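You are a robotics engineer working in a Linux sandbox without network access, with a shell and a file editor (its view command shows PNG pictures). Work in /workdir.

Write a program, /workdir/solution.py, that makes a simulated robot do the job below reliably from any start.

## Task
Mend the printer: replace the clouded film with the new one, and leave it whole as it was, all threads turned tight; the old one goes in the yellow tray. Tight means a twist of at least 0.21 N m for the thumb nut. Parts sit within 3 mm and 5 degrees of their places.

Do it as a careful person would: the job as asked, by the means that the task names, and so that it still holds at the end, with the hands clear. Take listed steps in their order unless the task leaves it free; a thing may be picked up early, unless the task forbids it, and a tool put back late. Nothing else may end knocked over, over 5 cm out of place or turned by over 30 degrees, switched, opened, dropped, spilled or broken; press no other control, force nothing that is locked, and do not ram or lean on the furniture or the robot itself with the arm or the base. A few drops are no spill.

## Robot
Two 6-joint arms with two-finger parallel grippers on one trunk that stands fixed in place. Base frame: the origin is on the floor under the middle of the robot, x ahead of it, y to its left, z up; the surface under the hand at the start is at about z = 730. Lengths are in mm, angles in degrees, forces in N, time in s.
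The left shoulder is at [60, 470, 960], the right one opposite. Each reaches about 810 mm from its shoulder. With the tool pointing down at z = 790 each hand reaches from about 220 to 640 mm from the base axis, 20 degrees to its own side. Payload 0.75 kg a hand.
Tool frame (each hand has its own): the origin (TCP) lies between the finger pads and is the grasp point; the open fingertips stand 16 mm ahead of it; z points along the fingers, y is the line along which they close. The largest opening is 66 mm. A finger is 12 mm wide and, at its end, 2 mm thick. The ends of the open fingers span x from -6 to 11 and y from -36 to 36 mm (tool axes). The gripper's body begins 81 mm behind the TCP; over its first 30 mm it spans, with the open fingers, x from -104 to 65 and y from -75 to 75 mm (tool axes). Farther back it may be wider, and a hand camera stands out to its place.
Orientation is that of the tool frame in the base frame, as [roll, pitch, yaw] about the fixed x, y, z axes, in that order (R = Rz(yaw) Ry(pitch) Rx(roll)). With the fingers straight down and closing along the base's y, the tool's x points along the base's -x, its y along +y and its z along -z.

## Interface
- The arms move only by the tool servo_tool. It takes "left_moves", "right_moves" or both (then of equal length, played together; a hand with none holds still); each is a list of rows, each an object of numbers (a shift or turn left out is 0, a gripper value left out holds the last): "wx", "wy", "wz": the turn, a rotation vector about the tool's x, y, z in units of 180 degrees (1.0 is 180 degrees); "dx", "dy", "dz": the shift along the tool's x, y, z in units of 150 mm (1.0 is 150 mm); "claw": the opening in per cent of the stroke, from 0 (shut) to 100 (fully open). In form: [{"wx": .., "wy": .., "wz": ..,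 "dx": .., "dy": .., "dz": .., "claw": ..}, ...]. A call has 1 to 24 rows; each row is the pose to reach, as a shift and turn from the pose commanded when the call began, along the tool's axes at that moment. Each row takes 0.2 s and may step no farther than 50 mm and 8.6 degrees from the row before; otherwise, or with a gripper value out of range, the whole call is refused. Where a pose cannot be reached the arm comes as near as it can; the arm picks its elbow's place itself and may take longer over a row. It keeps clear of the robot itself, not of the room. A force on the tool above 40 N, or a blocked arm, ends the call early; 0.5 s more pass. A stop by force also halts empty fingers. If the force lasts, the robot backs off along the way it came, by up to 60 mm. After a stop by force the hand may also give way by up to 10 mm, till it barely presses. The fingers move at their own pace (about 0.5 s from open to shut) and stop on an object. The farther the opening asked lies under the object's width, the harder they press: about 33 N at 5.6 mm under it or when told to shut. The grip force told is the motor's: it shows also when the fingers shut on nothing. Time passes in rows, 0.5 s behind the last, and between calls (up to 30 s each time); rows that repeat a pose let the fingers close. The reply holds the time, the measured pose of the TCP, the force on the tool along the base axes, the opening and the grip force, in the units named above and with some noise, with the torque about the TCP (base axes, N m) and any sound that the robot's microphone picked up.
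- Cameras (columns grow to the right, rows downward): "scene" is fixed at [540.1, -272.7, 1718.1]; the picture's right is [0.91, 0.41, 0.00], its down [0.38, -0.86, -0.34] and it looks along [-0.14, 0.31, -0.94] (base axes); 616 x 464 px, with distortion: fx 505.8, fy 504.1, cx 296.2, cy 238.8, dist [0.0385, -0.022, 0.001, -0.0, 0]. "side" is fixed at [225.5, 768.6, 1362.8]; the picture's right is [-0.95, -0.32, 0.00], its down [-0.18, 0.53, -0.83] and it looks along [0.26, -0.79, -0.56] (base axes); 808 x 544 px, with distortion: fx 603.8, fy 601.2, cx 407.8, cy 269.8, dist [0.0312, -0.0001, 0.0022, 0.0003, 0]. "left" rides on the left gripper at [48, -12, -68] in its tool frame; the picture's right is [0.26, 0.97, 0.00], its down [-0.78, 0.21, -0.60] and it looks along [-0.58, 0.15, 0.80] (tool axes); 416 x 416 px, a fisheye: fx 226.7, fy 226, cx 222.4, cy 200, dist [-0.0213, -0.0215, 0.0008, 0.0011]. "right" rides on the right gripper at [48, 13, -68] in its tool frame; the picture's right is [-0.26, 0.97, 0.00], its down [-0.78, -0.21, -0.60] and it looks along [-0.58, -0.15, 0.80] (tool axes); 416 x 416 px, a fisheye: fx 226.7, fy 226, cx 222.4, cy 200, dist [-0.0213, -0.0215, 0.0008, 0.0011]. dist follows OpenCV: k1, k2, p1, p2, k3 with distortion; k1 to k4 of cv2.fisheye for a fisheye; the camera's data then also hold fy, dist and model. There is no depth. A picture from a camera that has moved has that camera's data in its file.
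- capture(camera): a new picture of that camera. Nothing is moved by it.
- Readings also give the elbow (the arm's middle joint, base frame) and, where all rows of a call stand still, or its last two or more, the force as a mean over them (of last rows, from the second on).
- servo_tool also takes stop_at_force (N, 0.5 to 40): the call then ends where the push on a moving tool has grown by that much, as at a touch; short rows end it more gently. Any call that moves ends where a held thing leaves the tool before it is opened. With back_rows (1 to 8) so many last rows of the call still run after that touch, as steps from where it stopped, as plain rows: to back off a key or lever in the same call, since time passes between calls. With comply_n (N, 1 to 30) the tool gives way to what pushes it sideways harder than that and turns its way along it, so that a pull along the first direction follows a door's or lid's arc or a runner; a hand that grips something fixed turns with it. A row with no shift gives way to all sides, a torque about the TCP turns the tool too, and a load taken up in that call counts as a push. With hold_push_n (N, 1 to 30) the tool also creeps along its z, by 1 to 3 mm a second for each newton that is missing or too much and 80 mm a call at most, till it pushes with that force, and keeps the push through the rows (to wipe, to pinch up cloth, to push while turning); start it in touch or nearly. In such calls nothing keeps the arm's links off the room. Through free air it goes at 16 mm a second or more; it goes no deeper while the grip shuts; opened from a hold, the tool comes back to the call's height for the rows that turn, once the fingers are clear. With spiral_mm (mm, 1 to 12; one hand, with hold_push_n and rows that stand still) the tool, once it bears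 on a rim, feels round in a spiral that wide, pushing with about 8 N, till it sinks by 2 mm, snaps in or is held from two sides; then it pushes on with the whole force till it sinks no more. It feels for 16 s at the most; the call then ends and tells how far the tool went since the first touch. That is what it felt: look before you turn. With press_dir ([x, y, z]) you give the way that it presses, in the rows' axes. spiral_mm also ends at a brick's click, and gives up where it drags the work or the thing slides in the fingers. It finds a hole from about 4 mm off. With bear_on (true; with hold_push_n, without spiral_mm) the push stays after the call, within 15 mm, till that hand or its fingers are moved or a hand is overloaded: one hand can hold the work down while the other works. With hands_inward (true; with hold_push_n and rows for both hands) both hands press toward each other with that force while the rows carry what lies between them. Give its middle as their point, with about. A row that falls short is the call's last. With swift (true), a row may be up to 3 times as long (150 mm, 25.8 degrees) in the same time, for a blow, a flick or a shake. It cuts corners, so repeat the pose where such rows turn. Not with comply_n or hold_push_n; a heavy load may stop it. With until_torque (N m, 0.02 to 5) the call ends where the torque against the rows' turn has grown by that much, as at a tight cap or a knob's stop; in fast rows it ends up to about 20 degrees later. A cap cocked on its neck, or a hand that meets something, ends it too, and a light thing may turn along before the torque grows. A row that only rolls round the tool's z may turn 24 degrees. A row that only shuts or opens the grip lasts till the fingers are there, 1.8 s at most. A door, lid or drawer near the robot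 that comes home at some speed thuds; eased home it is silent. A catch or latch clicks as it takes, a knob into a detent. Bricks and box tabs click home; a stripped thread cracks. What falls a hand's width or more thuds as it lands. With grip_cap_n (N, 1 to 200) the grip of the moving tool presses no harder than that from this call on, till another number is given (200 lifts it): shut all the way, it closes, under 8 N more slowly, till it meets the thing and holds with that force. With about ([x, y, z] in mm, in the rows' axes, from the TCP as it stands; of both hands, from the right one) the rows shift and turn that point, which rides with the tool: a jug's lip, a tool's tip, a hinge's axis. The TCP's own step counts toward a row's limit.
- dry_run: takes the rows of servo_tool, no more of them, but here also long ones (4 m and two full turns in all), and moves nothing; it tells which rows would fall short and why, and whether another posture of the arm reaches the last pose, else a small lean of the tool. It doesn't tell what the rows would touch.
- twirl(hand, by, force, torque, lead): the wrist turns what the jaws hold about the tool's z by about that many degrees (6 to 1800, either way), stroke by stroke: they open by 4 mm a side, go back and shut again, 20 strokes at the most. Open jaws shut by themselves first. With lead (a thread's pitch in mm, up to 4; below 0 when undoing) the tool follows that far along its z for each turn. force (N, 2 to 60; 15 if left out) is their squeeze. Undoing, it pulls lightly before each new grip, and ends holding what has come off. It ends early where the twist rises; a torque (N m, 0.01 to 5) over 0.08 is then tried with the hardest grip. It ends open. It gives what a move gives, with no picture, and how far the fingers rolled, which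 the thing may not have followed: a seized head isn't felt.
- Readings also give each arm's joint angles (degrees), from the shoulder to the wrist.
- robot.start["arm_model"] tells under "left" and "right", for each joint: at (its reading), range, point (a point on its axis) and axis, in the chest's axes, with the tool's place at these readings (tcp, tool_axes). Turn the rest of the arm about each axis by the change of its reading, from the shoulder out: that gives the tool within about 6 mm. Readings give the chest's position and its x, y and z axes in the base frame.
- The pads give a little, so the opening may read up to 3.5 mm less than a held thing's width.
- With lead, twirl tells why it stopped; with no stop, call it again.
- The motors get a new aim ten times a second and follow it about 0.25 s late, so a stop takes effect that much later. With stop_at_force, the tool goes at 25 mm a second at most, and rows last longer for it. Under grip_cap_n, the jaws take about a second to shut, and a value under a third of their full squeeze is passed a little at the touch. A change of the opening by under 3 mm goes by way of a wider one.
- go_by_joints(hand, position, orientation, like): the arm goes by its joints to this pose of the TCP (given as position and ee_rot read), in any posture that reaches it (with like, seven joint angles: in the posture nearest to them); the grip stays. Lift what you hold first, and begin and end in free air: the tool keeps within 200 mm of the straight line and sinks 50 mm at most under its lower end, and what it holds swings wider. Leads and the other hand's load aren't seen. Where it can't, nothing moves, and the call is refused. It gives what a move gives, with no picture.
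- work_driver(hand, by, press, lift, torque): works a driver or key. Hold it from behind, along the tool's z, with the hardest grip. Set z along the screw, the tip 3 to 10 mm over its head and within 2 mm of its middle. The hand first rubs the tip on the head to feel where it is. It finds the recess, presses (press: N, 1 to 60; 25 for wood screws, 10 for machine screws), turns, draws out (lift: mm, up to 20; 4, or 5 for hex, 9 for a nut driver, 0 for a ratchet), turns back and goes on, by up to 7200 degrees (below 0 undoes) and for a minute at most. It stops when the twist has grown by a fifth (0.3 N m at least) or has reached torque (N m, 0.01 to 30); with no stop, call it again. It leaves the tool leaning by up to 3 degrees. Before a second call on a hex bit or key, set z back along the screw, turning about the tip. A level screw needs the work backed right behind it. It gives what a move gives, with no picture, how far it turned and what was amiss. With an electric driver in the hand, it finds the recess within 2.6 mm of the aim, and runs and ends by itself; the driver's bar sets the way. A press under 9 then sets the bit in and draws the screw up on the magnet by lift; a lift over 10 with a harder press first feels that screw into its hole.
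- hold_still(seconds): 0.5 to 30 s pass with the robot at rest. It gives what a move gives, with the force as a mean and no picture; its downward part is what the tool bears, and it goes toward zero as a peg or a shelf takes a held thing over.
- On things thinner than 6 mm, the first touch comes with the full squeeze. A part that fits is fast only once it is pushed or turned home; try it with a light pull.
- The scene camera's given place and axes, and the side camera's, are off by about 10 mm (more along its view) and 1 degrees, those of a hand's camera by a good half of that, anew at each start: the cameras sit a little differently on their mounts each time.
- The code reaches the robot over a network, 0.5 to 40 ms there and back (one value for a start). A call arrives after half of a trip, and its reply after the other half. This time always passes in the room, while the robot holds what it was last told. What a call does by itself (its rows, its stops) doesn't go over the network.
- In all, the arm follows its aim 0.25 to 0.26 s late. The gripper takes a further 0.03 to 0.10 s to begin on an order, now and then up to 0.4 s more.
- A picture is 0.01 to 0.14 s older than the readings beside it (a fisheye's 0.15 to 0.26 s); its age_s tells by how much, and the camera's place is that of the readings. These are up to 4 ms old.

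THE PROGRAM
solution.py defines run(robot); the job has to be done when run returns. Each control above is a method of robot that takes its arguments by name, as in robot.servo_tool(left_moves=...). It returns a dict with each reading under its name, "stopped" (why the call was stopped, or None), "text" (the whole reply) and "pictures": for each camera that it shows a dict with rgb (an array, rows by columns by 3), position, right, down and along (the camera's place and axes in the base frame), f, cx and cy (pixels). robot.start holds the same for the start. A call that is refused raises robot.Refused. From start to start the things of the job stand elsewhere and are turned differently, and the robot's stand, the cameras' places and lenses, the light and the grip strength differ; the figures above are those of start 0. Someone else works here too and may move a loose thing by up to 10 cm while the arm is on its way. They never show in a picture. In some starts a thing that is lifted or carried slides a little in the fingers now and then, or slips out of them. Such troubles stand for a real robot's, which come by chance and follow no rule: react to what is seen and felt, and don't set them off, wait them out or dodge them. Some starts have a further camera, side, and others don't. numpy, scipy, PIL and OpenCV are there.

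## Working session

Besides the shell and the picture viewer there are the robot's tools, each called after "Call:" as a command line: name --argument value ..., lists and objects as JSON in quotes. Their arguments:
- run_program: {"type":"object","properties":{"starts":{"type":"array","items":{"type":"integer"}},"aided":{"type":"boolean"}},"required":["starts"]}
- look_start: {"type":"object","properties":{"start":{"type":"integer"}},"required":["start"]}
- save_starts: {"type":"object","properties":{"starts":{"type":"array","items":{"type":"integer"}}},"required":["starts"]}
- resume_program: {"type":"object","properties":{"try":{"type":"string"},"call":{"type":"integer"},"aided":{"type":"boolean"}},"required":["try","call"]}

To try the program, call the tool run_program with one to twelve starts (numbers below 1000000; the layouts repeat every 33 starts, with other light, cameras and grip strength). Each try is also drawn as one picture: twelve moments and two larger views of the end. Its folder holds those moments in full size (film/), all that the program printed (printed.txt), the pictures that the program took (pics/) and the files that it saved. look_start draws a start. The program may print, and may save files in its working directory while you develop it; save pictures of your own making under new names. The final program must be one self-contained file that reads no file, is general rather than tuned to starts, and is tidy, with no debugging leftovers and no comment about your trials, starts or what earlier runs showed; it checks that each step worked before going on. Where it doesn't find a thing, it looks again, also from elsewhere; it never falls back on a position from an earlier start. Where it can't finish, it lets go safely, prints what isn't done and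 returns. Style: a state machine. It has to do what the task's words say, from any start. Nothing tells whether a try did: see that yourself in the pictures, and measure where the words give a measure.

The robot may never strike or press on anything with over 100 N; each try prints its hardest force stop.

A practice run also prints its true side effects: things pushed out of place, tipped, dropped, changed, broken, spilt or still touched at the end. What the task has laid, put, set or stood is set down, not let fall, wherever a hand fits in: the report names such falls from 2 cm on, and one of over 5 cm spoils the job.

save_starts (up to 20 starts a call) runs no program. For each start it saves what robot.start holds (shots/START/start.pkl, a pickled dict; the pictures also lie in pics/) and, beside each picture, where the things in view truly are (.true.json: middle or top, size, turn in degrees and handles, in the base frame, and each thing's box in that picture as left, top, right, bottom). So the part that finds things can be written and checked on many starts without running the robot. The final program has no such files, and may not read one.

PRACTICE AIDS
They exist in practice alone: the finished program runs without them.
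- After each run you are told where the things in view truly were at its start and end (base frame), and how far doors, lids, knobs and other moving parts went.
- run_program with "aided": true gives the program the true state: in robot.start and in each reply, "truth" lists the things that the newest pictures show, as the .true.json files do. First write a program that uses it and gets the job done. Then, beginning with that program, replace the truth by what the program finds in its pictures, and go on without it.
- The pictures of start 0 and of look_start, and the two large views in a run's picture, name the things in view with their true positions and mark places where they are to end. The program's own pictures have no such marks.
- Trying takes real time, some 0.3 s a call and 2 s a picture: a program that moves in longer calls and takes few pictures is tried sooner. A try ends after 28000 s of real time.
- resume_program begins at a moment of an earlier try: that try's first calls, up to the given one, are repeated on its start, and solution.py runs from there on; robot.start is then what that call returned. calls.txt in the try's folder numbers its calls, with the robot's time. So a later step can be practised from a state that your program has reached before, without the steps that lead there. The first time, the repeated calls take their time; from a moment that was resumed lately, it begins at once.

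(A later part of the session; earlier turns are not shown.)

```bash
cd /workdir && cat src/30_vision.py
```

```text
# ---------------------------------------------------------------------------
# Pictures
# ---------------------------------------------------------------------------

MAT_BRIGHTNESS = 135
# Hue and its tolerance, least saturation and least value.
COLOURS = {GREEN: (150, 28, 0.16, 48), CREAM: (55, 25, 0.11, 130), YELLOW: (52, 14, 0.42, 50),
           BLUE: (215, 22, 0.3, 35), RED: (3, 16, 0.36, 40)}
TELLING = (RED, BLUE, BLACK, CREAM, YELLOW)
CELL = 3.0
GRID = np.stack(np.meshgrid(np.arange(150, 780, CELL), np.arange(-660, 660, CELL), indexing="ij"), -1)

# CONTRAST[a, b] weighs red, green and blue so that material a comes out above b.
CONTRAST = np.zeros((UNSURE + 1, UNSURE + 1, 3), np.float32)
for _a, _others, _weights in [
        (RED, [OTHER, GREEN, BLUE, BLACK, CREAM, STEEL, WHITE, YELLOW], (1, -1, 0)),
        (BLUE, [OTHER, GREEN, BLACK, CREAM, STEEL, WHITE, YELLOW], (-0.4, -0.6, 1)),
        (BLACK, [CREAM, STEEL, WHITE, YELLOW], (-1 / 3, -1 / 3, -1 / 3)),
        (BLACK, [OTHER], (0.8, -1.5, 0)),
        (BLACK, [GREEN], (1.3, -1.3, 0)),
        (HOLE, [BLACK], (-1 / 3, -1 / 3, -1 / 3)),
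        (YELLOW, [OTHER, GREEN, STEEL, WHITE], (1, 0, -1))]:
    CONTRAST[_a, _others], CONTRAST[_others, _a] = _weights, np.negative(_weights)


def sample(image, pixels):
    p = pixels.astype(np.float32)
    return cv2.remap(image, p[..., 0], p[..., 1], cv2.INTER_LINEAR)


class View:
    """One picture: its lens, its colours sorted into materials, and the camera's pose."""

    def __init__(self, picture):
        self.focal = np.array([picture["f"], picture.get("fy", picture["f"])])
        self.centre = np.array([picture["cx"], picture["cy"]])
        self.dist = np.array(picture.get("dist", np.zeros(5)))
        self.fisheye = picture.get("model") == "fisheye"
        axes = np.array([picture[k] for k in ("right", "down", "along")]).T
        self.pose = pose(Rotation.from_matrix(axes).as_matrix(), picture["position"])
        self.image = self.balanced(picture["rgb"])
        self.labels = self.labelled(self.image)
        self.over_mat = cv2.blur(np.float32(self.labels == GREEN), (21, 21)) > 0.1
        rows, columns = self.labels.shape
        self.pixels = np.stack(np.meshgrid(np.arange(columns), np.arange(rows)), -1)
        self.hide([])

    @staticmethod
    def balanced(rgb):
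        """The picture with its colour cast set by what is grey, and its brightness by the green mat."""
        image = cv2.GaussianBlur(np.asarray(rgb, np.float32), (0, 0), 0.7) + 0.5
        for most in (0.3, 0.12):
            _, saturation, value = cv2.split(cv2.cvtColor(image, cv2.COLOR_RGB2HSV))
            grey = image[(saturation < most) & (value > 30) & (value < 240)]
            if len(grey) > 500:
                image /= np.median(grey / grey[:, 1:2], axis=0)
        mat = image[View.labelled(image) == GREEN, 1]
        return image * np.float32(MAT_BRIGHTNESS / np.percentile(mat, 70)) if len(mat) > 500 else image

    @staticmethod
    def labelled(image):
        hue, saturation, value = cv2.split(cv2.cvtColor(image, cv2.COLOR_RGB2HSV))
        labels = np.where(value < 80, BLACK, OTHER).astype(np.uint8)
        for material, (middle, span, least_saturation, least_value) in COLOURS.items():
            labels[(np.abs(wrap(hue - middle)) < span) & (saturation > least_saturation) & (value > least_value)] = material
        return labels

    def covered(self, hulls):
        """The pixels that convex bodies (base frame) cover."""
        mask = np.zeros(self.labels.shape, np.uint8)
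        mix = np.linspace(0, 1, 6)[:, None, None, None]
        for hull in hulls:
            corners = apply(inv(self.pose), hull)
            points = (corners[:, None] * mix + corners[None] * (1 - mix)).reshape(-1, 3)
            points = points[points[:, 2] > (0.05 if self.fisheye else 0.6) * norm(points)]
            if len(points):
                cv2.fillConvexPoly(mask, cv2.convexHull(np.round(self.project(points)).astype(np.int32)), 1)
        return mask > 0

    def hide(self, hulls):
        """Rule out convex bodies; self.free is each pixel's distance to what is ruled out."""
        seen = np.zeros(self.labels.shape, np.uint8)
        seen[2:-2, 2:-2] = 1
        if self.fisheye:
            seen[norm(self.pixels - self.centre) > 1.025 * self.focal[0]] = 0
        seen[self.covered(hulls)] = 0
        self.free = cv2.distanceTransform(seen, cv2.DIST_L2, 3)

    def from_above(self, image, height):
        """What an image of this view shows on a level plane, cell by cell of the grid."""
        return self.at(image, self.project(apply(inv(self.pose), np.dstack([GRID, np.full(GRID.shape[:2], height)]))))

    def stretch(self, radius):
        k, s = self.dist, radius * radius
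        return 1 + s * (k[0] + s * (k[1] + (s * (k[2] + s * k[3]) if self.fisheye else 0)))

    def project(self, points):
        side = np.hypot(points[..., 0], points[..., 1]) + 1e-9
        radius = np.arctan2(side, points[..., 2])
        radius = np.minimum(radius, 1.6) if self.fisheye else np.tan(np.minimum(radius, 1.0))
        return points[..., :2] * (radius * self.stretch(radius) / side)[..., None] * self.focal + self.centre

    def rays(self, pixels):
        xy = (pixels - self.centre) / self.focal
        radius = side = norm(xy) + 1e-9
        for _ in range(8):
            radius = np.minimum(side / self.stretch(radius), 1.6)
        angle = radius if self.fisheye else np.arctan(radius)
        return np.concatenate([xy * (np.sin(angle) / side)[..., None], np.cos(angle)[..., None]], -1)

    def at(self, image, pixels):
        p = np.clip(np.round(pixels).astype(int), 0, np.array(image.shape[1::-1]) - 1)
        return image[p[..., 1], p[..., 0]]

    def across(self, points, directions):
        """Pixels of points on edges, and the unit normals of those edges in the picture."""
        pixels = self.project(points)
        along = self.project(points + directions * 1e-4) - pixels
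        along /= norm(along)[:, None] + 1e-12
        return pixels, np.c_[along[:, 1], -along[:, 0]]

    def find_edges(self, pixels, normals, weights, reach):
        """Where the weighted colour drops, within reach along each normal; and whether it does."""
        t = np.arange(-reach - 3, reach + 3.1, 0.5)
        line = pixels[:, None] + normals[:, None] * t[:, None]
        colour = sample(self.image, line)
        value, light = (colour * weights[:, None]).sum(2), colour.mean(2)
        drop = (value[:, :-4] - value[:, 4:]) * (sample(self.free, line)[:, 2:-2] > 2)
        share = drop / (np.maximum(light[:, :-4], light[:, 4:]) + 15)
        t = t[2:-2]
        peak = (drop[:, 4:-4] >= drop[:, 3:-5]) & (drop[:, 4:-4] > drop[:, 5:-3])
        score = peak * share[:, 4:-4] * np.exp(-0.5 * (t[4:-4] / reach) ** 2)
        row, best = np.arange(len(pixels)), score.argmax(1) + 4
        near = best[:, None] + np.arange(-4, 5)
        mass = np.maximum(drop[row[:, None], near] - 0.5 * drop[row, best][:, None], 1e-6)
        found = pixels + normals * ((mass * t[near]).sum(1) / mass.sum(1))[:, None]
        return found, (score.max(1) > 0) & (share[row, best] > 0.08)


def cast(bodies, rays):
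    depth, material = np.full(len(rays), np.inf), np.zeros(len(rays), int)
    for shape, T in bodies:
        d, m = shape.cast(T, rays)
        material, depth = np.where(d < depth, m, material), np.minimum(d, depth)
    return depth, material


def visible_edges(view, shape, T, bodies, gap=4):
    """Points of a shape's edges where the picture should change from one material to another."""
    ends = apply(T, shape.edges)
    length = norm(ends[:, 1] - ends[:, 0]) * view.focal[0] / np.maximum(norm(ends.mean(1)), 40)
    count = np.round(length / gap + 0.3).astype(int)
    edge = np.repeat(np.arange(len(count)), count)
    part = (np.arange(len(edge)) - np.repeat(np.cumsum(count) - count, count) + 0.5) / count[edge]
    direction = ends[edge, 1] - ends[edge, 0]
    points = ends[edge, 0] + direction * part[:, None]
    pixels, normals = view.across(points, direction)
    keep = (points[:, 2] > 5) & (view.at(view.free, pixels) > 4)
    points, pixels, normals = points[keep], pixels[keep], normals[keep]
    if not len(points):
        return points, pixels, normals, np.zeros((0, 3))
    beside = view.rays(pixels[:, None] + normals[:, None] * np.array([-2.5, -0.02, 0.02, 2.5])[:, None])
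    depth, material = (a.reshape(-1, 4) for a in cast(bodies, beside.reshape(-1, 3)))
    material[(material == OTHER) & view.at(view.over_mat, pixels)[:, None]] = GREEN
    weights = CONTRAST[material[:, 1], material[:, 2]]
    keep = ((np.abs(depth[:, 1:3].min(1) - norm(points)) < 1 + 0.004 * norm(points)) & weights.any(1)
            & (material[:, 0] == material[:, 1]) & (material[:, 2] == material[:, 3]))
    return points[keep], pixels[keep], normals[keep], weights[keep]


def solve_pose(view, T, points, found, normals, scale, guess, belief):
    """Move T so that its points lie on the found edges; belief is the information on the guess."""
    for _ in range(4):
        seen = apply(T, points)
        pixels = view.project(seen)
        miss = ((pixels - found) * normals).sum(1)
        rate = np.stack([((view.project(seen + 0.01 * axis) - pixels) * normals).sum(1) * 100
                         for axis in T[:3, :3].T], 1)
        J = np.c_[rate, np.radians(np.cross(points, rate))]
        weight = 1 / (1 + (miss / scale) ** 2) ** 2 / max(scale, 1.0) ** 2
        information = J.T @ (J * weight[:, None])
        pull = J.T @ (weight * miss) + belief @ untwist(inv(guess) @ T)
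        T = T @ twist(-np.linalg.solve(information + belief, pull))
    return T, miss, information


def spread(sigmas, frame=np.eye(4)):
    """The information on a body's pose that may shift and turn by sigmas in a frame fixed to it."""
    J = slopes(lambda d: untwist(inv(frame) @ twist(d) @ frame), 6) / np.array(sigmas)[:, None]
    return J.T @ J


class Fit:
    """The pose (base frame) at which a group of shapes best matches the picture's edges."""

    def __init__(self, view, group, guess, belief, others, reach=6, start=None):
        camera = inv(view.pose)
        others = [(shape, camera @ T) for shape, T in others]
        T = camera @ (guess if start is None else start)
        self.pose, self.quality, self.count, self.expected = guess, 0.0, 0, 0
        for reach in [r for r in (20, 14, 9, 6, 4, 3, 2, 2) if r <= reach]:
            bodies = [(shape, T @ place) for shape, place in group]
            lists = [visible_edges(view, *body, bodies + others) for body in bodies]
            points, pixels, normals, weights = (np.concatenate(a) for a in zip(*lists))
            if len(points) < 8:
                return
            found, ok = view.find_edges(pixels, normals, weights, reach)
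            T, miss, self.information = solve_pose(view, T, apply(inv(T), points[ok]), found[ok], normals[ok],
                                                   reach / 2, camera @ guess, belief)
        self.pose, self.count, self.expected = view.pose @ T, int((np.abs(miss) < 1.2).sum()), len(points)
        self.quality = self.count / self.expected


def agreement(view, bodies, others, material):
    """Of the pixels where bodies should show a material, the share that does."""
    camera = inv(view.pose)
    pixels = view.pixels[view.covered([apply(T, h) for shape, T in bodies for h in shape.hulls]) & (view.free > 0)]
    pixels = pixels[::1 + len(pixels) // 1500]
    if not len(pixels):
        return 0.0
    own, other = (cast([(shape, camera @ T) for shape, T in group], view.rays(pixels)) for group in (bodies, others))
    pixels = pixels[(own[1] == material) & (own[0] < other[0] + 3)]
    return (view.at(view.labels, pixels) == material).sum() / (len(pixels) + 5)


def propose(view, group, floor, period, hidden=False, area=True, count=3):
    """Level poses on a floor at which a group of shapes covers its own colours, the best first."""
    half, far = 42, 1e5
    line = np.arange(-half, half + 1) * CELL
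    material = cast([(shape, shift(z=-far) @ T) for shape, T in group], block(line, line, [-far]) / far)[1]
    materials = [m for m in TELLING if (material == m).sum() > 10]
    yaws = np.arange(0.0, period, 6 if period > 30 else 30)
    scores = np.zeros((len(yaws), *GRID.shape[:2]), np.float32)
    for m in materials:
        inside = np.float32(material == m).reshape(len(line), -1)
        around = cv2.dilate(inside, np.ones((7, 7))) - inside
        kernel = (inside / inside.sum() - around / around.sum()) / len(materials)
        height = np.median([apply(T, hull)[:, 2].mean() for shape, T in group for hull in shape.hulls_of(m)])
        seen = view.from_above(np.where((view.free == 0) | hidden, UNSURE, view.labels), floor + height)
        seen = np.float32((seen == m) + 0.15 * (seen == UNSURE))
        for score, yaw in zip(scores, yaws):
            turned = cv2.warpAffine(kernel, cv2.getRotationMatrix2D((half, half), yaw, 1), kernel.shape)
            score += cv2.filter2D(seen, -1, turned, borderType=cv2.BORDER_CONSTANT) * area
    for _ in range(count):
        k, i, j = np.unravel_index(scores.argmax(), scores.shape)
        if scores[k, i, j] < 0.2:
            return
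        LOG['score'] = scores[k, i, j]  #DBG
        yield shift(*GRID[i, j], floor) @ turn_z(yaws[k])
        apart = np.abs((yaws - yaws[k] + period / 2) % period - period / 2)
        scores[apart < 45, max(i - 8, 0):i + 9, max(j - 8, 0):j + 9] = 0


def aim_roughly(view, bodies, span=9):
    """The turn about the camera (base frame) that best lays the bodies over their colours."""
    rays = view.rays(view.pixels[::4, ::4].reshape(-1, 2))
    material = cast([(shape, inv(view.pose) @ T) for shape, T in bodies], rays)[1]
    keep = np.flatnonzero(np.isin(material, TELLING))
    keep = keep[::1 + len(keep) // 1000]
    rays, material = rays[keep], material[keep]
    weight = 1 / np.sqrt(np.bincount(material, minlength=1)[material])

    def score(turn):
        pixels = view.project(apply(turn, rays))
        return weight @ np.where(view.at(view.free, pixels) > 0, view.at(view.labels, pixels) == material, 0.4)

    angles = np.arange(-span, span + 1)
    best = max((leaned([a, b, c]) for a in angles for b in angles for c in (-8, -4, 0, 4, 8)), key=score)
    return view.pose @ best @ inv(view.pose)


def fit_mount(shots, nominal):
    """The camera's pose on the tool, from pictures (view, opening) of the fingers; and the fit's quality."""
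    best = nominal, 0.0
    for ahead in (0, 12, -12):
        T = inv(nominal @ shift(z=ahead))
        for reach in (24, 24, 14, 8, 4, 3):
            lists = []
            for view, width in shots:
                for side in (-1, 1):
                    for (a, b), count, way in zip(FINGER_EDGES, (6, 30, 20), (-side, -side, side)):
                        points = (np.linspace(a, b, count) + (0, width / 2, 0)) * (1, side, 1)
                        pixels, normals = view.across(apply(T, points), T[:3, :3] @ ((b - a) * (1, side, 1)) * way)
                        dark = np.tile(CONTRAST[WHITE, BLACK], (count, 1))
                        lists.append((points, *view.find_edges(pixels, -normals, dark, reach), normals))
            points, found, ok, normals = (np.concatenate(a) for a in zip(*lists))
            T, miss, _ = solve_pose(view, T, points[ok], found[ok], normals[ok], reach / 2,
                                    inv(nominal), spread((8, 8, 8, 0.8, 0.8, 0.8)))
        best = max(best, (inv(T), (np.abs(miss) < 0.8).sum() / len(ok)), key=lambda b: b[1])
        if best[1] > 0.9:
            break
    return best
```

```bash
cd /workdir && cat src/40_arm.py src/45_grips.py
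```

```text
# ---------------------------------------------------------------------------
# Moving an arm
# ---------------------------------------------------------------------------

FULL_OPEN = 66.0
# For each joint, in degrees: how far its command must lie below or above its reading before it moves,
# what sag and friction add to that for each metre of reach, and the least step that is worth asking for.
FRICTION_BAND = np.array([[-0.13, -0.53, -0.55, -0.18, -0.35, -0.15], [0.16, 0.65, 0.15, 0.15, 0.24, 0.2]])
BAND_PER_METRE = np.array([[0, -4.5, 0, 0, 0, 0], [0, -2.0, 0, 0, 0, 0]])
LEAST_STEP = np.array([0.04, 0.1, 0.05, 0.03, 0.03, 0.05])
# With a straighter elbow than this, the joints' friction alone reads as a force that stops the arm.
STIFF_ELBOW = 39


class Trouble(Exception):
    """A step did not work."""


def eased(count):
    """Shares of a way, for about so many rows, starting and ending slowly."""
    count = int(np.ceil(max(count, 0.1)))
    paces = np.r_[1.0] if count == 1 else np.r_[0.5, np.ones(count - 1), 0.5, 0.15]
    return np.cumsum(paces) / paces.sum()


class Arm:
    """One arm. Poses are true ones: the readings corrected by what the hand's camera has shown."""

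    def __init__(self, link, name):
        self.link, self.name = link, name
        model = link.reading["arm_model"][name]
        self.chain = Chain(np.add(link.reading["chest position"], model["point"][1]), np.sign(model["axis"][0][2]))
        self.side = 1 if name == "left" else -1
        self.error = np.zeros(6)
        self.mount = None
        self.read()
        self.extra_lead = np.zeros((2, 6))
        self.guess_command()

    def get(self, key):
        return self.link.reading[f"{self.name}_{key}"]

    def read(self):
        """Join the joint readings with the finer reading of the tool's position."""
        q = np.delete(np.array(self.get("joint angles"), float), 2)
        J = slopes(lambda d: self.chain.forward(q + d)[:3, 3], 6)
        miss = self.get("position") - self.chain.forward(q)[:3, 3]
        self.q = q + J.T @ np.linalg.solve(J @ J.T + 6 * np.eye(3), miss)
        self.width = self.get("gripper_width")

    @property
    def pose(self):
        return self.pose_at(self.q)

    def pose_at(self, q):
        return self.chain.forward(q + self.error)

    def joints_for(self, T):
        return wrap(self.chain.inverse(T) - self.error)

    def drawn_in(self, T):
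        """Joint angles for a pose, drawn toward the shoulder until the elbow is bent enough to move freely."""
        inward = (self.chain.shoulder - T[:3, 3])[:2]
        for distance in range(0, 200, 3):
            q = self.joints_for(shift(*inward * distance / norm(inward)) @ T)
            if q[2] > STIFF_ELBOW:
                break
        return q

    def band(self, q):
        reach = norm((apply(self.chain.forward(q), (0, 0, -HAND / 2)) - self.chain.shoulder)[:2])
        return FRICTION_BAND + BAND_PER_METRE * reach / 1000 + self.extra_lead

    def guess_command(self):
        self.command, self.command_known = self.q + np.clip(0, *self.band(self.q)), False

    def fix_command(self):
        """Rows count from the commanded pose, which is never told; go_by_joints sets it outright."""
        if not self.command_known:
            T = self.chain.forward(self.command)
            self.link.call("go_by_joints", hand=self.name, position=T[:3, 3].tolist(),
                           orientation=Rotation.from_matrix(T[:3, :3]).as_euler("xyz", degrees=True).tolist(),
                           like=np.insert(self.command, 2, 0).tolist())
            self.command_known = True

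    def send(self, commands, width):
        """Play joint commands as rows of servo_tool, after setting the opening if one is given."""
        steps, swift = [self.command] * (width is not None), False
        for last, q in zip([self.command] + commands, commands):
            x = untwist(inv(self.chain.forward(last)) @ self.chain.forward(q))
            size = max(norm(x[:3]) / 48, norm(x[3:]) / 8.3)
            swift = swift or size > 1
            steps += list(np.linspace(last, q, int(size / 3) + 2)[1:])
        for i in range(0, len(steps), 24):
            origin, rows = inv(self.chain.forward(self.command)), []
            for self.command in steps[i:i + 24]:
                x = untwist(origin @ self.chain.forward(self.command)) / (150, 150, 150, 180, 180, 180)
                rows.append(dict(zip(("dx", "dy", "dz", "wx", "wy", "wz"), x.round(7).tolist())))
            if width is not None and i == 0:
                rows[0]["claw"] = float(np.clip(100 * width / FULL_OPEN, 0, 100))
            stopped = self.link.call("servo_tool", swift=bool(swift), **{self.name + "_moves": rows})["stopped"]
            if stopped:
                self.guess_command()
                raise Trouble(stopped)

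    def drive(self, path, rest=0, free=True, width=None):
        """Go through joint angles, leading each joint by its friction; in free air, adapt that lead."""
        dev_drop(self, path)  #DBG
        commands, first, last, way = [], self.q, self.q, np.zeros(6)
        for q in path:
            if joint_margin(q) < -5:
                trace('beyond reach', q, self.chain.forward(q)[:3, 3])  #DBG
                raise Trouble(f"a pose lies beyond the {self.name} arm's reach")
            moves = (np.abs(q - last) > LEAST_STEP) | ((q - last) * way > 0)
            way, last = np.where(moves, np.sign(q - last), way), np.where(moves, q, last)
            low, high = self.band(q)
            commands.append(last + (low + high) / 2 + way * (high - low) / 2)
        self.send(commands + commands[-1:] * rest, width)
        LOG.setdefault('moves', []).append((LOG['calls'], self.name, free, first, last, self.q, way, self.extra_lead.copy(), len(path), rest))  #DBG
        if np.abs(last - first).max() > 3:
            self.extra_lead *= 0.5
        elif free:
            self.extra_lead = np.clip(self.extra_lead + 0.4 * (last - self.q) * [way < 0, way > 0], -0.4, 0.4)

    def through(self, corners, pace, turn):
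        """Rows of joint angles along straight lines between corners, at so many mm and degrees a row."""
        steps = [untwist(inv(self.pose_at(a)) @ self.pose_at(a + (b - a) / 10)) * 10 for a, b in zip(corners, corners[1:])]
        rows = np.cumsum([0] + [max(norm(x[:3]) / pace, norm(x[3:]) / turn, 1e-6) for x in steps])
        return np.array([np.interp(eased(rows[-1]) * rows[-1], rows, angles) for angles in np.transpose(corners)]).T

    def move(self, T, pace=15.0, **options):
        """Go straight to a pose close by, at so many mm a row."""
        start = self.pose
        x = untwist(inv(start) @ T)
        shares = eased(max(norm(x[:3]) / pace, norm(x[3:]) / 6))
        self.drive([self.joints_for(start @ twist(x * f)) for f in shares], **options)

    def rise(self, height, **options):
        self.move(shift(z=height) @ self.pose, **options)

    def slide(self, height, step):
        """Go up or down in steps for as long as the hand follows; tell whether it got there."""
        start = self.pose
        for z in np.linspace(0, height, int(np.ceil(abs(height) / step)) + 1)[1:]:
            self.move(shift(z=z) @ start, pace=5, free=False)
            lag = (start[2, 3] + z - self.pose[2, 3]) * np.sign(height)
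            trace('   slide %.1f lag %.1f' % (z, lag), (self.pose - start)[:2, 3], self.get('contact_force'))  #DBG
            if lag > (8 if height > 0 else 5):
                return False
        return True

    def stir(self, T, radius, roll=0.0):
        """Keep pressing while the wrist takes the tool round a pose in a spiral, rocking it about the vertical."""
        start = self.pose

        def offset(A):
            return np.r_[(A - start)[:2, 3], yaw_of(A @ inv(start))]

        phase = np.arange(0, 7 * radius, np.pi / 4)
        size = np.interp(phase, (0, phase[-4], phase[-1]), (1 / radius, 1, 0))
        spiral = np.array([radius * np.cos(phase), radius * np.sin(phase), roll * np.sin(0.6 * phase)]) * size
        J = slopes(lambda d: offset(self.pose_at(self.q + np.r_[0, 0, 0, d])), 3)
        turns = np.linalg.solve(J, spiral + offset(T)[:, None]).T
        leads = np.where(np.diff(turns, axis=0, prepend=0) < 0, *self.band(self.q)[:, 3:])
        self.send([np.r_[self.command[:3], wrist] for wrist in self.q[3:] + turns + leads], None)

    def feel_for_hole(self):
        """The robot's own search, which presses harder than stir."""
        self.link.call("servo_tool", hold_push_n=4, spiral_mm=4, press_dir=(-self.pose[2, :3]).tolist(),
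                       **{self.name + "_moves": [{"dz": 0}] * 2})
        self.guess_command()
        self.fix_command()

    def settle(self, T, side=0.6, height=1.5, roll=None, point=(0, 0, 0)):
        """Creep up on a pose in free air; the wrist, which sticks least, makes the last small steps."""
        def miss(q):
            A = self.pose_at(q)
            return np.r_[apply(A, point) - apply(T, point), untwist(A @ inv(T))[3:]] / allowed

        allowed = np.array([side, side, height, 0.8, 0.8, roll or 0.7 * side])
        for _ in range(5):
            left = miss(self.q)
            if np.abs(left).max() < 1:
                break
            J = slopes(lambda d: miss(self.q + np.r_[0, 0, 0, d]), 3)
            change = -np.linalg.lstsq(J, left, rcond=None)[0]
            if np.abs(left + J @ change).max() < 0.9:
                self.drive([self.q + np.r_[0, 0, 0, change]])
            else:
                self.move(T)
        trace('   settled', _, miss(self.q) * allowed)  #DBG

    def set_opening(self, width, rest=0):
        self.send([self.command] * rest, width)

    def grips(self, width):
        return width - 4 < self.width < width + 3 and self.get("grip_force") > 8

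    def relax(self):
        """Stop pressing on whatever the hand touches."""
        self.drive([self.q], free=False)

    def hulls(self):
        """Convex bodies (base frame) that cover the hand and the arm."""
        joint = block(*[(-45, 45)] * 3)
        bones = [apply(self.pose, (0, 0, -HAND)), self.get("elbow"), self.chain.shoulder]
        return ([apply(self.pose, h) for h in finger_hulls(self.width) + HAND_BLOCKS]
                + [np.r_[joint + a, joint + b] for a, b in zip(bones, bones[1:])])


class Link:
    """The robot, its latest readings and its two arms."""

    def __init__(self, robot):
        self.robot, self.reading = robot, dict(robot.start)
        self.arms = [Arm(self, "left"), Arm(self, "right")]
        self.scene_camera = None

    def arm_near(self, point):
        return min(self.arms, key=lambda arm: norm(arm.chain.shoulder - point))

    def call(self, control, **arguments):
        try:
            reply = getattr(self.robot, control)(**arguments)
        except self.robot.Refused as refusal:
            raise Trouble(f"{control} was refused: {refusal}") from None
        LOG['calls'] += 1; LOG['t'] = reply.get('time', LOG['t'])  #DBG
        if LOG.get('f'): pickle.dump((LOG['calls'], control, arguments, {k: v for k, v in reply.items() if k not in ('pictures', 'truth')}, {a.name: a.command for a in self.arms}), open('raw.pkl', 'ab'))  #DBG
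        if reply.get('truth'): LOG['truth'] = reply['truth']  #DBG
        extra = [l for l in reply['text'].split('\n') if not l.startswith(('left_', 'right_', 'time', 'chest', 'taken', 'stops so')) and 'joints allow' not in l]  #DBG
        if extra: trace('  reply', control, extra)  #DBG
        if "time" in reply:
            self.reading.update(reply)
            for arm in self.arms:
                arm.read()
        return reply

    def capture(self, camera, mounted=True):
        """A view with the robot itself ruled out."""
        picture = self.call("capture", camera=camera)["pictures"][camera]
        view = View(picture)
        view.n = LOG['calls']; view.picture = picture; view.camera = camera  #DBG
        if camera == "scene" and self.scene_camera is not None:
            view.pose = self.scene_camera
        hulls = []
        for arm in self.arms:
            if arm.name != camera:
                hulls += arm.hulls()
            elif mounted:
                view.pose = arm.pose @ arm.mount
                hulls += [apply(arm.pose, h) for h in finger_hulls(arm.width)]
        view.hide(hulls)
        return view


# ---------------------------------------------------------------------------
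# Grips
# ---------------------------------------------------------------------------

PAD = np.array([3.0, 0.0, 13.5])
NUT_WIDTH = 27.0
# tool is the tool's pose in the thing's frame.
Grip = namedtuple("Grip", "tool width cost")


def pinch(x, y, height, yaw, lean, width, cost=0.0, pad=PAD[0]):
    """A grip across a width at (x, y) of a thing, with the fingertips down to a height, leaning about the pads."""
    tip = 2.5 * np.cos(np.radians(lean)) + 4.5 * abs(np.sin(np.radians(lean)))
    tool = shift(x, y, height + tip) @ turn_z(yaw) @ turn_y(-lean) @ DOWN @ shift(-pad, 0, -PAD[2])
    return Grip(tool, width, cost + (lean / 15) ** 2)


def nut_grip(yaw, lean, firm=False):
    """On the wrist's axis, a nut is turned by one joint alone; in the middle of the pads, it is held more firmly."""
    return pinch(0, 0, 7.5, yaw, lean, NUT_WIDTH, pad=2.5 if lean or firm else 0.0)


LEANS = (0, 10, -10, 20, -20, 30, -30, 40, -40, 50)
NUT_GRIPS = [nut_grip(yaw, lean) for yaw in range(15, 360, 30) for lean in LEANS]
# The frame is taken off its middle, toward the camera, which then sees one of its ends.
FRAME_GRIPS = [pinch(x, y, height, yaw, lean, 8, cost) for x in (-42.8, 42.8) for y, yaw in ((30, -90), (-30, 90))
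               for height, cost in ((5, 0), (14, 1.5)) for lean in LEANS]
FILM_GRIPS = [pinch(-58, 0, 9, yaw, lean, width, cost) for lean in LEANS
              for yaw, width, cost in ((-90, 20, 0), (90, 20, 0), (0, 33.4, 5), (180, 33.4, 5))]
```

```bash
cd /workdir && cat src/50_world.py src/60_plan.py
```

```text
# ---------------------------------------------------------------------------
# Where things are
# ---------------------------------------------------------------------------


def room_in(cells):
    """For each cell of the grid, the distance to the nearest one that is not among these."""
    return cv2.distanceTransform(np.uint8(cells), cv2.DIST_L2, 3) * CELL


def footprint(bodies):
    """The cells of the grid that bodies stand on."""
    covered = np.zeros(GRID.shape[:2], np.uint8)
    for shape, T in bodies:
        cells = (apply(T, np.concatenate(shape.hulls))[:, :2] - GRID[0, 0]) / CELL
        cv2.fillConvexPoly(covered, cv2.convexHull(np.int32(cells[:, ::-1].round())), 1)
    return covered > 0


class Printer:
    """A Kalman filter on the printer's place (x, y, z, yaw) and on each joint's offset and play."""
    OFFSET = np.array([1.3, 0.8, 0.8, 3.5, 1.5, 4.5])
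    PLAY = np.array([0.12, 0.08, 0.08, 0.2, 0.2, 0.15])

    def __init__(self, arms, T):
        self.arms = arms
        self.x = np.r_[T[:3, 3], yaw_of(T), np.zeros(24)]
        self.P = np.diag(np.square(np.r_[30, 30, 4, 6, np.tile(np.r_[self.OFFSET, self.PLAY], 2)]))

    @property
    def pose(self):
        return shift(*self.x[:3]) @ turn_z(self.x[3])

    def error(self, arm, x):
        return x[4:].reshape(2, 2, 6)[self.arms.index(arm)].sum(0)

    def may_have_slid(self, distance):
        self.P[[0, 1, 3], [0, 1, 3]] += np.square([distance, distance, 0.3 * distance])

    def may_have_played(self, arm):
        play = 10 + 12 * self.arms.index(arm) + np.arange(6)
        keep = np.ones(len(self.x))
        keep[play] = 0.5
        self.x *= keep
        self.P *= np.outer(keep, keep)
        self.P[play, play] += 0.75 * self.PLAY ** 2
        arm.error = self.error(arm, self.x)

    def observe(self, arm, view, group, others, start=None):
        """Match the printer to a hand camera's picture, and learn from it if it matches."""
        def seen(x):
            return inv(arm.chain.forward(arm.q + self.error(arm, x)) @ arm.mount) @ shift(*x[:3]) @ turn_z(x[3])

        expected = inv(seen(self.x))
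        H = slopes(lambda d: untwist(expected @ seen(self.x + d)), len(self.x))
        belief = np.linalg.inv(4 * H @ self.P @ H.T + np.diag([1, 1, 1, 0.1, 0.1, 0.1]))
        fit = Fit(view, group, self.pose, belief, others, 6 if start is None else 14, start)
        miss = untwist(inv(self.pose) @ fit.pose)
        trace('  look', arm.name, 'q %.2f' % fit.quality, fit.count, miss)  #DBG
        if fit.quality > 0.55 and fit.count > 30:
            noise = np.linalg.inv(fit.information / 8 + 1e-4 * np.eye(6)) + np.diag([0.02] * 3 + [0.002] * 3)
            if miss @ np.linalg.solve(H @ self.P @ H.T + noise, miss) > 16:
                trace('  printer slid?')  #DBG
                self.may_have_slid(3)
            gain = self.P @ H.T @ np.linalg.inv(H @ self.P @ H.T + noise)
            self.x += gain @ miss
            self.P -= gain @ H @ self.P
            self.P = (self.P + self.P.T) / 2
            for each in self.arms:
                each.error = self.error(each, self.x)
            view.pose = arm.pose @ arm.mount
            return True
        return False


class Thing:
    """A loose part. Its pose is kept relative to its parent: the printer, an arm, or None for the room.

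    A nut is fast when it is tight, and undone by so many degrees from there.
    """

    def __init__(self, name, shape, period, seat=None, grips=()):
        self.name, self.shape, self.period, self.seat, self.grips = name, shape, period, seat, grips
        self.colour = shape.materials[0]
        self.parent = self.local = None
        self.lost, self.shows_from_above = True, False
        self.fast, self.undone = True, 0.0

    @property
    def mounted(self):
        return isinstance(self.parent, Printer)

    @property
    def seated(self):
        return self.mounted and self.undone < 40

    @property
    def pose(self):
        return self.local if self.parent is None else self.parent.pose @ self.local

    def tumbles(self):
        """How it may lie after a fall, relative to a level pose."""
        if self.shape is NUT:
            tips = [(0, 0), (180, 0), *product((45, 90), range(15, 360, 30))]
            return [NUT.tipped(*tip) for tip in tips]
        tips = [(0, 0), *product((10, 22), range(0, 360, 45)), *product((40, 60), range(0, 360, 90))]
        return [shift(z=z) @ self.shape.tipped(*tip) for tip in tips for z in (0, 14)]

    def least_turned(self, T, before):
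        """Of the poses in which the thing looks as it does at T, the one nearest to another."""
        return T @ turn_z(self.period * round(yaw_of(inv(T) @ before) / self.period))

    def put(self, T, parent=None):
        self.parent, self.local = parent, twist(untwist(T if parent is None else inv(parent.pose) @ T))
        self.lost = False


class World:
    """What the cameras have shown of the printer, its parts, the tray and the free mat."""

    def __init__(self, link):
        self.link, self.printer = link, None
        self.nuts = [Thing(f"{name} thumb nut", NUT, 30, shift(0, y, FRAME_TOP), NUT_GRIPS)
                     for name, y in (("left", STUD_Y), ("right", -STUD_Y))]
        self.frame = Thing("frame", FRAME, 180, shift(z=FILM_TOP), FRAME_GRIPS)
        self.old_film = Thing("clouded film", OLD_FILM, 360, shift(), FILM_GRIPS)
        self.new_film = Thing("new film", NEW_FILM, 360, shift(), FILM_GRIPS)
        self.tray = Thing("tray", TRAY, 180)
        self.things = [*self.nuts, self.frame, self.old_film, self.new_film, self.tray]
        self.mat, self.bare = np.zeros((2, *GRID.shape[:2]), bool)

    @property
    def table(self):
        return self.printer.pose[2, 3] - DECK

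    def bodies(self, *without):
        known = [(t.shape, t.pose) for t in self.things if t.local is not None and t not in without]
        return known + [(PRINTER, self.printer.pose)] * (self.printer not in without)

    def held_by(self, arm):
        return next((t for t in self.things if t.parent is arm), None)

    def in_tray(self, thing):
        if thing.lost or self.tray.lost or thing.parent:
            return False
        return (np.abs(apply(inv(self.tray.pose) @ thing.pose, thing.shape.points)) < (80, 120, 32)).all()

    def on_studs(self, thing):
        T = inv(self.printer.pose) @ thing.pose
        return norm((T - thing.seat)[:2, 3]) < 4 and T[2, 3] < STUD_TOP - 2

    def find_printer(self, view):
        """Look for the whole printer, as it stands at the start."""
        parts = [*self.nuts, self.frame, self.old_film]
        group = [(t.shape, t.seat) for t in parts]
        whole = group + [(PRINTER, shift())]
        fits = [Fit(view, whole, T @ turn_z(yaw), spread((20, 20, 10, 2, 2, 10)), [], 14 if view.fisheye else 4)
                for T in propose(view, group, TABLE + DECK, 180, count=2) for yaw in (0, 180)]
        trace('  find printer', view.camera, [(round(f.quality, 2), f.count, f.pose[:3, 3], round(yaw_of(f.pose))) for f in fits])  #DBG
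        fits = [f for f in fits if f.quality > 0.5]
        if fits:
            self.printer = Printer(self.link.arms, levelled(max(fits, key=lambda f: f.count).pose, TABLE + DECK))
            for part in parts:
                part.parent, part.local, part.lost = self.printer, part.seat, False
        return bool(fits)

    def printer_group(self):
        """The printer with the parts that sit on it, and all the other bodies."""
        parts = [t for t in self.things if t.parent is self.printer and t.local is t.seat]
        group = [(t.shape, t.seat) for t in parts] or [(SCREEN, shift())]
        return [(PRINTER, shift())] + group, self.bodies(self.printer, *parts)

    def look(self, arm, at_printer=False, first=False):
        """A picture from a hand. Where the printer shows in it, it corrects the hand's and the printer's pose."""
        self.printer.may_have_played(arm)
        self.printer.may_have_slid(0.2)
        view = self.link.capture(arm.name)
        group, others = self.printer_group()
        P = self.printer.pose
        start = aim_roughly(view, [(shape, P @ T) for shape, T in group]) @ P if first else None
        found = self.printer.observe(arm, view, group, others, start)
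        snap(self, view)  #DBG
        if at_printer and not found:
            self.printer.may_have_slid(30)
            starts = [P] + [T @ turn_z(180 * (abs(wrap(yaw_of(T) - yaw_of(P))) > 90))
                            for T in propose(view, group, P[2, 3], 360)]
            if not any(self.printer.observe(arm, view, group, others, T) for T in starts):
                raise Trouble("the printer is not where it was")
        return view

    def measure(self, view, thing, sigmas, starts=(np.eye(4),), frame=np.eye(4)):
        """Match a thing close to where it is thought to be; sigmas and starts are given in a frame fixed to it."""
        guess, belief, best = thing.pose, spread(sigmas, frame), None
        for start in starts:
            fit = Fit(view, [(thing.shape, shift())], guess, belief, self.bodies(thing), 14,
                      guess @ frame @ start @ inv(frame))
            best = fit if best is None or fit.count * fit.quality > best.count * best.quality else best
            if best.quality > 0.85:
                break
        trace('  measure', thing.name, 'q %.2f' % best.quality, best.count, untwist(inv(guess) @ best.pose), versus(self, thing, best.pose))  #DBG
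        if best.quality < 0.5 or best.count < 20 or not self.looks_like(view, thing, best.pose):
            return False
        thing.put(best.pose, thing.parent)
        return True

    def measure_held(self, view, thing):
        """Match a held thing, which may have slid or swung between the pads."""
        starts = [shift(z=z) @ turn_y(angle) for angle in (0, 8, -8, 18, -18, 30, -30) for z in (0, 7)]
        return self.measure(view, thing, (4, 1, 4, 1.5, 6, 1.5), starts, inv(thing.local) @ shift(*PAD))

    def locate(self, view, thing):
        """Match a thing that the hands don't hold where it was; if that is not convincing, in the whole picture."""
        return self.search(view, thing, [thing.pose @ turn_z(yaw) for yaw in (0, 15 if thing.shape is NUT else 4, -4)])

    def looks_like(self, view, thing, T):
        others = self.bodies(thing)
        if thing.colour == BLUE and (agreement(view, [(OLD_FILM, T)], others, CREAM) > 0.4) != (thing is self.old_film):
            return False
        return agreement(view, [(thing.shape, T)], others, thing.colour) > (0.2 if thing.colour == BLACK else 0.45)

    def candidates(self, view, thing):
        """Poses at which a picture may show a thing: on the table, or on the printer."""
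        others, P = self.bodies(thing), self.printer.pose
        alike = view.covered([apply(T, hull) for shape, T in others for hull in shape.hulls_of(thing.colour)])
        deck = footprint([(PRINTER, P)])
        for floor, area in ((self.table, ~deck & ~footprint([(shape, P) for shape in BACKDROP])), (P[2, 3], deck)):
            yield from propose(view, [(thing.shape, shift())], floor, thing.period, alike, area)
        if thing.seat is not None and view.fisheye:
            yield P @ thing.seat

    def search(self, view, thing, guesses=(), tumbled=False):
        """Put a thing where it best matches the picture; it is lost if it matches nowhere."""
        others, best, best_score = self.bodies(thing), None, 0
        slack = 5 if tumbled and thing.shape is not NUT else 1 if view.fisheye else 0.1
        starts = chain(guesses, self.candidates(view, thing))
        if tumbled:
            starts = [T @ tumble for tumble, T in product(thing.tumbles(), starts)]
        for T in starts:
            if any(shape is thing.shape and norm((place - T)[:3, 3]) < 20 for shape, place in others):
                continue
            belief = spread((10, 10, 2 * slack, slack, slack, 10), inv(T) @ shift(*T[:3, 3]))
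            fit = Fit(view, [(thing.shape, shift())], T, belief, others, 14 if view.fisheye else 4)
            score = fit.count * fit.quality * (fit.quality > (0.5 if view.fisheye else 0.4))
            if thing.local is not None:
                fit.pose = thing.least_turned(fit.pose, thing.pose)
                score /= 1 + norm(untwist(inv(thing.pose) @ fit.pose)) / 200
            if score > best_score and self.looks_like(view, thing, fit.pose):
                best, best_score = fit, score
                if fit.quality > 0.88 and view.fisheye and (fit.count > 100 or not tumbled):
                    break
        trace('  search', view.camera, thing.name, *(('q %.2f' % best.quality, best.count, best.pose[:3, 3], round(yaw_of(best.pose)), 'tilt %.0f' % tilt_of(best.pose), versus(self, thing, best.pose)) if best else ['NOT FOUND']))  #DBG
        thing.lost = best is None
        if best:
            self.place(thing, best.pose)
        return not thing.lost

    def place(self, thing, T):
        """Note where a thing was seen: in its place on the printer, or loose."""
        thing.put(T)
        if thing.seat is not None:
            off = thing.least_turned(inv(self.printer.pose @ thing.seat) @ T, shift())
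            if norm(off[:2, 3]) < 4 and tilt_of(off) < 3:
                if thing.shape is NUT and -3 < off[2, 3] < 9:
                    thing.put(T, self.printer)
                elif abs(off[2, 3]) < 3 and abs(yaw_of(off)) < 3:
                    thing.parent, thing.local = self.printer, thing.seat

    def survey(self):
        """See from above whether the loose things that no arm hides still lie where they did."""
        view = self.overview()
        for thing in self.things:
            if thing.local is None:
                self.search(view, thing)
            elif thing.parent is None and not thing.lost:
                pixels = view.project(apply(inv(view.pose) @ thing.pose, thing.shape.points))
                if (view.at(view.free, pixels) > 0).mean() > 0.6:
                    before, showed = thing.pose, thing.shows_from_above
                    thing.shows_from_above = self.search(view, thing, [before])
                    if norm((thing.pose - before)[:3, 3]) < 12:
                        thing.local, thing.lost = before, showed and not thing.shows_from_above

    def overview(self):
        """A picture from the scene camera, whose pose is set by the printer; it also renews the free table."""
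        view = self.link.capture("scene")
        if self.link.scene_camera is None:
            P = self.printer.pose
            group, others = self.printer_group()
            belief = spread((8, 8, 15, 1, 1, 1), inv(P) @ view.pose)
            for T in propose(view, group[1:], P[2, 3], 180, count=1):
                fit = Fit(view, group, P, belief, others, 4, shift(*(T - P)[:3, 3]) @ P)
                trace('  camera', fit.quality, fit.count, untwist(inv(P) @ fit.pose))  #DBG
                if fit.quality > 0.5 and norm((fit.pose - P)[:3, 3]) < 80:
                    view.pose = self.link.scene_camera = P @ inv(fit.pose) @ view.pose
        snap(self, view)  #DBG
        labels, light, seen = (view.from_above(a, self.table) for a in (view.labels, view.image[..., 1], view.free > 0))
        self.mat[seen] = labels[seen] == GREEN
        uneven = cv2.morphologyEx(light, cv2.MORPH_GRADIENT, np.ones((3, 3))) > 0.12 * light
        off_mat = room_in(room_in(self.mat) < 15) - 15
        self.bare[seen] = (self.mat | (labels == OTHER) & (off_mat < 120) & (~uneven | (off_mat < 8)))[seen]
        return view

# ---------------------------------------------------------------------------
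# Choosing grips, places and ways
# ---------------------------------------------------------------------------

HOVER = 50.0
# target is the thing's pose relative to its new parent.
Plan = namedtuple("Plan", "arm grip parent target")
# The arm, lean and range of tool yaws (printer's frame) for turning a nut.
Strokes = namedtuple("Strokes", "arm lean low high")


class Planner:
    """Plans by least cost; a grip or a spot that has failed before costs more."""

    def __init__(self, world):
        self.world, self.arms = world, world.link.arms
        self.failed = []

    def obstacles(self, *without):
        return self.world.bodies(*without) + [(PLATFORM, shift())] + [(shape, self.world.printer.pose) for shape in BACKDROP]

    def clearance(self, points, obstacles):
        return min(points[:, 2].min() - self.world.table, *[shape.distance(T, points) for shape, T in obstacles])

    def awkwardness(self, arm, T, opening, obstacles, hover=HOVER):
        """A cost for working at a tool pose; infinite where it is out of reach or blocked."""
        q = arm.joints_for(T)
        if joint_margin(q) < 1 or q[2] < 35 or joint_margin(arm.joints_for(shift(z=hover) @ T)) < -2:
            return np.inf
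        points = hand_points(round(opening))
        if self.clearance(apply(T, points), obstacles) < 1:
            return np.inf
        room = self.clearance(apply(T, points[points[:, 2] < -20]), obstacles)
        return np.square(np.maximum([(50 - q[2]) / 10, (15 - joint_margin(q)) / 5, (15 - room) / 5], 0)).sum()

    def lookout(self, arm, point, distance, height, bearing=0, yaw=0):
        """A tool pose from which the hand's camera sees a point, drawn back as far as the arm's reach asks."""
        x, y, _ = point - arm.chain.shoulder
        toward = shift(*point) @ turn_z(np.degrees(np.arctan2(y, x)) - arm.side * bearing)
        for back in range(0, 300, 20):
            T = toward @ shift(-distance - back, 0, height) @ turn_z(arm.side * yaw) @ turn_y(-10 - back / 8) @ DOWN
            if self.awkwardness(arm, T, FULL_OPEN, self.obstacles(), 0) < 3:
                return T
        raise Trouble(f"the {arm.name} hand finds no place to look from")

    def strokes(self, nut):
        """The widest stroke that the nearer arm can make, leaning no more than it must."""
        seat, obstacles = self.world.printer.pose @ nut.seat, self.obstacles(nut)
        arm = self.world.link.arm_near(seat[:3, 3])
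        x, y, _ = apply(inv(seat), arm.chain.shoulder)
        best, best_span = None, 0
        for lean in (0, 10, 20, 30):
            low = None
            for yaw in np.degrees(np.arctan2(-y, -x)) + np.arange(-180, 181, 6):
                T = seat @ nut_grip(yaw, lean).tool
                if arm.joints_for(T)[2] < STIFF_ELBOW + 3 or np.isinf(self.awkwardness(arm, T, 42, obstacles, 25)):
                    low = None
                elif low is None:
                    low = yaw
                elif yaw - low - 1.5 * lean > best_span and yaw - low >= 60:
                    best, best_span = Strokes(arm, lean, low, yaw), yaw - low - 1.5 * lean
            if best_span > 200:
                break
        if best is None:
            raise Trouble(f"no arm can turn the {nut.name}")
        trace('  strokes', best.arm.name, best[1:])  #DBG
        return best

    def reserved(self, thing):
        """The room on the table that a thing must leave for the steps that follow."""
        film, frame, reserved = self.world.new_film, self.world.frame, []
        if thing is not film:
            reserved.append((ROOM_AT_TAB, film.pose))
        if thing.shape is NUT and frame.mounted:
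            plan = self.direct(frame, None, self.holds(frame, frame.pose), frame.pose)
            reserved += [(FRAME, plan.target)] if plan else []
        return reserved

    def spots(self, thing):
        """Poses (with costs) at which a thing could be set down on the free mat."""
        bare = cv2.morphologyEx(np.uint8(self.world.bare), cv2.MORPH_CLOSE, np.ones((3, 3))) > 0
        room = room_in(bare & ~footprint(self.obstacles(thing) + self.reserved(thing)))
        off_mat = room_in(~self.world.mat)
        centres = GRID[::3, ::5][room[::3, ::5] > 20]
        home, spots = (self.world.printer.pose @ thing.seat)[:2, 3], []
        for yaw in range(0, 360, 30):
            turn = turn_z(yaw_of(self.world.printer.pose) + yaw)
            cells = (centres[:, None] + apply(turn, thing.shape.points)[:, :2] - GRID[0, 0]) / CELL
            cells = tuple(np.clip(cells.round().astype(int), 0, np.array(room.shape) - 1).T)
            for centre, gap, overhang in zip(centres, room[cells].min(0), off_mat[cells].max(0)):
                if gap > 8:
                    cost = norm(centre - home) / 60 + max(35 - gap, 0) / 8 + min(overhang, 30) / 5
                    cost += sum(2 for plan in self.failed if norm(plan.target[:2, 3] - centre) < 30)
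                    spots.append((cost, shift(*centre, self.world.table) @ turn))
        return sorted(spots, key=lambda spot: spot[0])

    def holds(self, thing, T):
        """The ways (cost, arm, grip) to take a thing that lies at T."""
        obstacles = self.obstacles(thing) + [(thing.shape, T)]
        holds = [(grip.cost + sum(2 for plan in self.failed if plan.grip is grip)
                  + self.awkwardness(arm, T @ grip.tool, grip.width + 14, obstacles), arm, grip)
                 for arm in self.arms for grip in thing.grips]
        return sorted((hold for hold in holds if hold[0] < np.inf), key=lambda hold: hold[0])

    def direct(self, thing, parent, holds, start, accept=lambda target: True):
        """The best plan that brings a thing from a start to a parent (None for the table) with one of these holds."""
        if parent is None:
            targets = self.spots(thing)
        elif parent is self.world.tray:
            targets = [(0, turn_z(yaw) @ shift(15, 0, 4)) for yaw in (0, 180)]
        elif thing.shape is NUT:
            strokes = self.strokes(thing)
            for _, arm, grip in holds:
                target = nut_grip(strokes.high - 3, strokes.lean).tool @ inv(grip.tool)
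                if arm is strokes.arm and tilt_of(target) < 5:
                    return Plan(arm, grip, parent, thing.seat @ turn_z(yaw_of(target)))
            return None
        else:
            targets = [(0, thing.seat @ turn_z(yaw)) for yaw in range(0, 360, thing.period)]
        obstacles, best, best_cost = self.obstacles(thing), None, np.inf
        for target_cost, target in targets:
            T = target if parent is None else parent.pose @ target
            for hold_cost, arm, grip in holds:
                if target_cost + hold_cost >= best_cost:
                    break
                cost = target_cost + hold_cost + abs(arm.joints_for(T @ grip.tool) - arm.joints_for(start @ grip.tool))[5] / 90
                if cost < best_cost:
                    cost += self.awkwardness(arm, T @ grip.tool, grip.width + 12, obstacles)
                if cost < best_cost:
                    if not accept(T):
                        break
                    best, best_cost = Plan(arm, grip, parent, target), cost
        return best

    def plan(self, thing, parent):
        """A plan that brings a thing to a parent, or else to a spot on the table from which one does."""
        if thing.parent in self.arms:
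            holds = [(0, thing.parent, Grip(inv(thing.local), thing.parent.width, 0))]
        else:
            holds = self.holds(thing, thing.pose)
        plan = self.direct(thing, parent, holds, thing.pose)
        if plan is None and parent is not None:
            plan = self.direct(thing, None, holds[:12], thing.pose,
                               lambda T: self.direct(thing, parent, self.holds(thing, T), T))
        if plan is None:
            raise Trouble(f"there is no way to move the {thing.name}")
        trace('  plan', thing.name, plan.arm.name, 'yaw', round(yaw_of(plan.grip.tool @ DOWN)), 'lean', round(np.degrees(np.arcsin(-plan.grip.tool[2, 0]))), type(plan.parent).__name__, plan.target[:3, 3], round(yaw_of(plan.target)))  #DBG
        return plan

    def route(self, arm, goal, opening):
        """Joint angles, row by row, on the lowest clear way: straight, or along a lane nearer to the robot."""
        load = self.world.held_by(arm)
        points, obstacles = hand_points(round(opening)), self.obstacles(load)
        if load:
            points = np.r_[points, apply(load.local, load.shape.points)]
        ends = [arm.pose, goal]
        gaps = [self.clearance(apply(T, points), obstacles) for T in ends]

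        def clear(q):
            T = arm.pose_at(q)
            need = min(20, *[min(gap - 2, 4) + 0.5 * norm((T - end)[:2, 3]) for gap, end in zip(gaps, ends)])
            return self.clearance(apply(T, points), obstacles) >= need

        lanes = [np.inf, min(T[0, 3] for T in ends), *(self.world.printer.pose[0, 3] - (90, 130))]
        for level, lane in product(self.world.table + np.arange(60, 400, 20), lanes):
            up, down = ([shift(z=share * max(level - T[2, 3], 0)) @ T for share in (0.2, 0.5, 1)] for T in ends)
            detour = [shift(x=lane - T[0, 3]) @ T for T in (up[-1], down[-1]) if T[0, 3] > lane]
            corners = [arm.drawn_in(T) for T in up + detour + down[::-1]]
            corners = [arm.q, *np.clip(corners, JOINT_LOW - 2, JOINT_HIGH + 2), arm.joints_for(goal)]
            path = arm.through(corners, *((30, 8) if load else (55, 16)))
            if all(map(clear, [*path, *(path[1:] + path[:-1]) / 2])):
                trace('  route', arm.name, round(level), len(detour), len(path), np.round(gaps))  #DBG
                return path
        raise Trouble(f"the {arm.name} arm finds no clear way")
```

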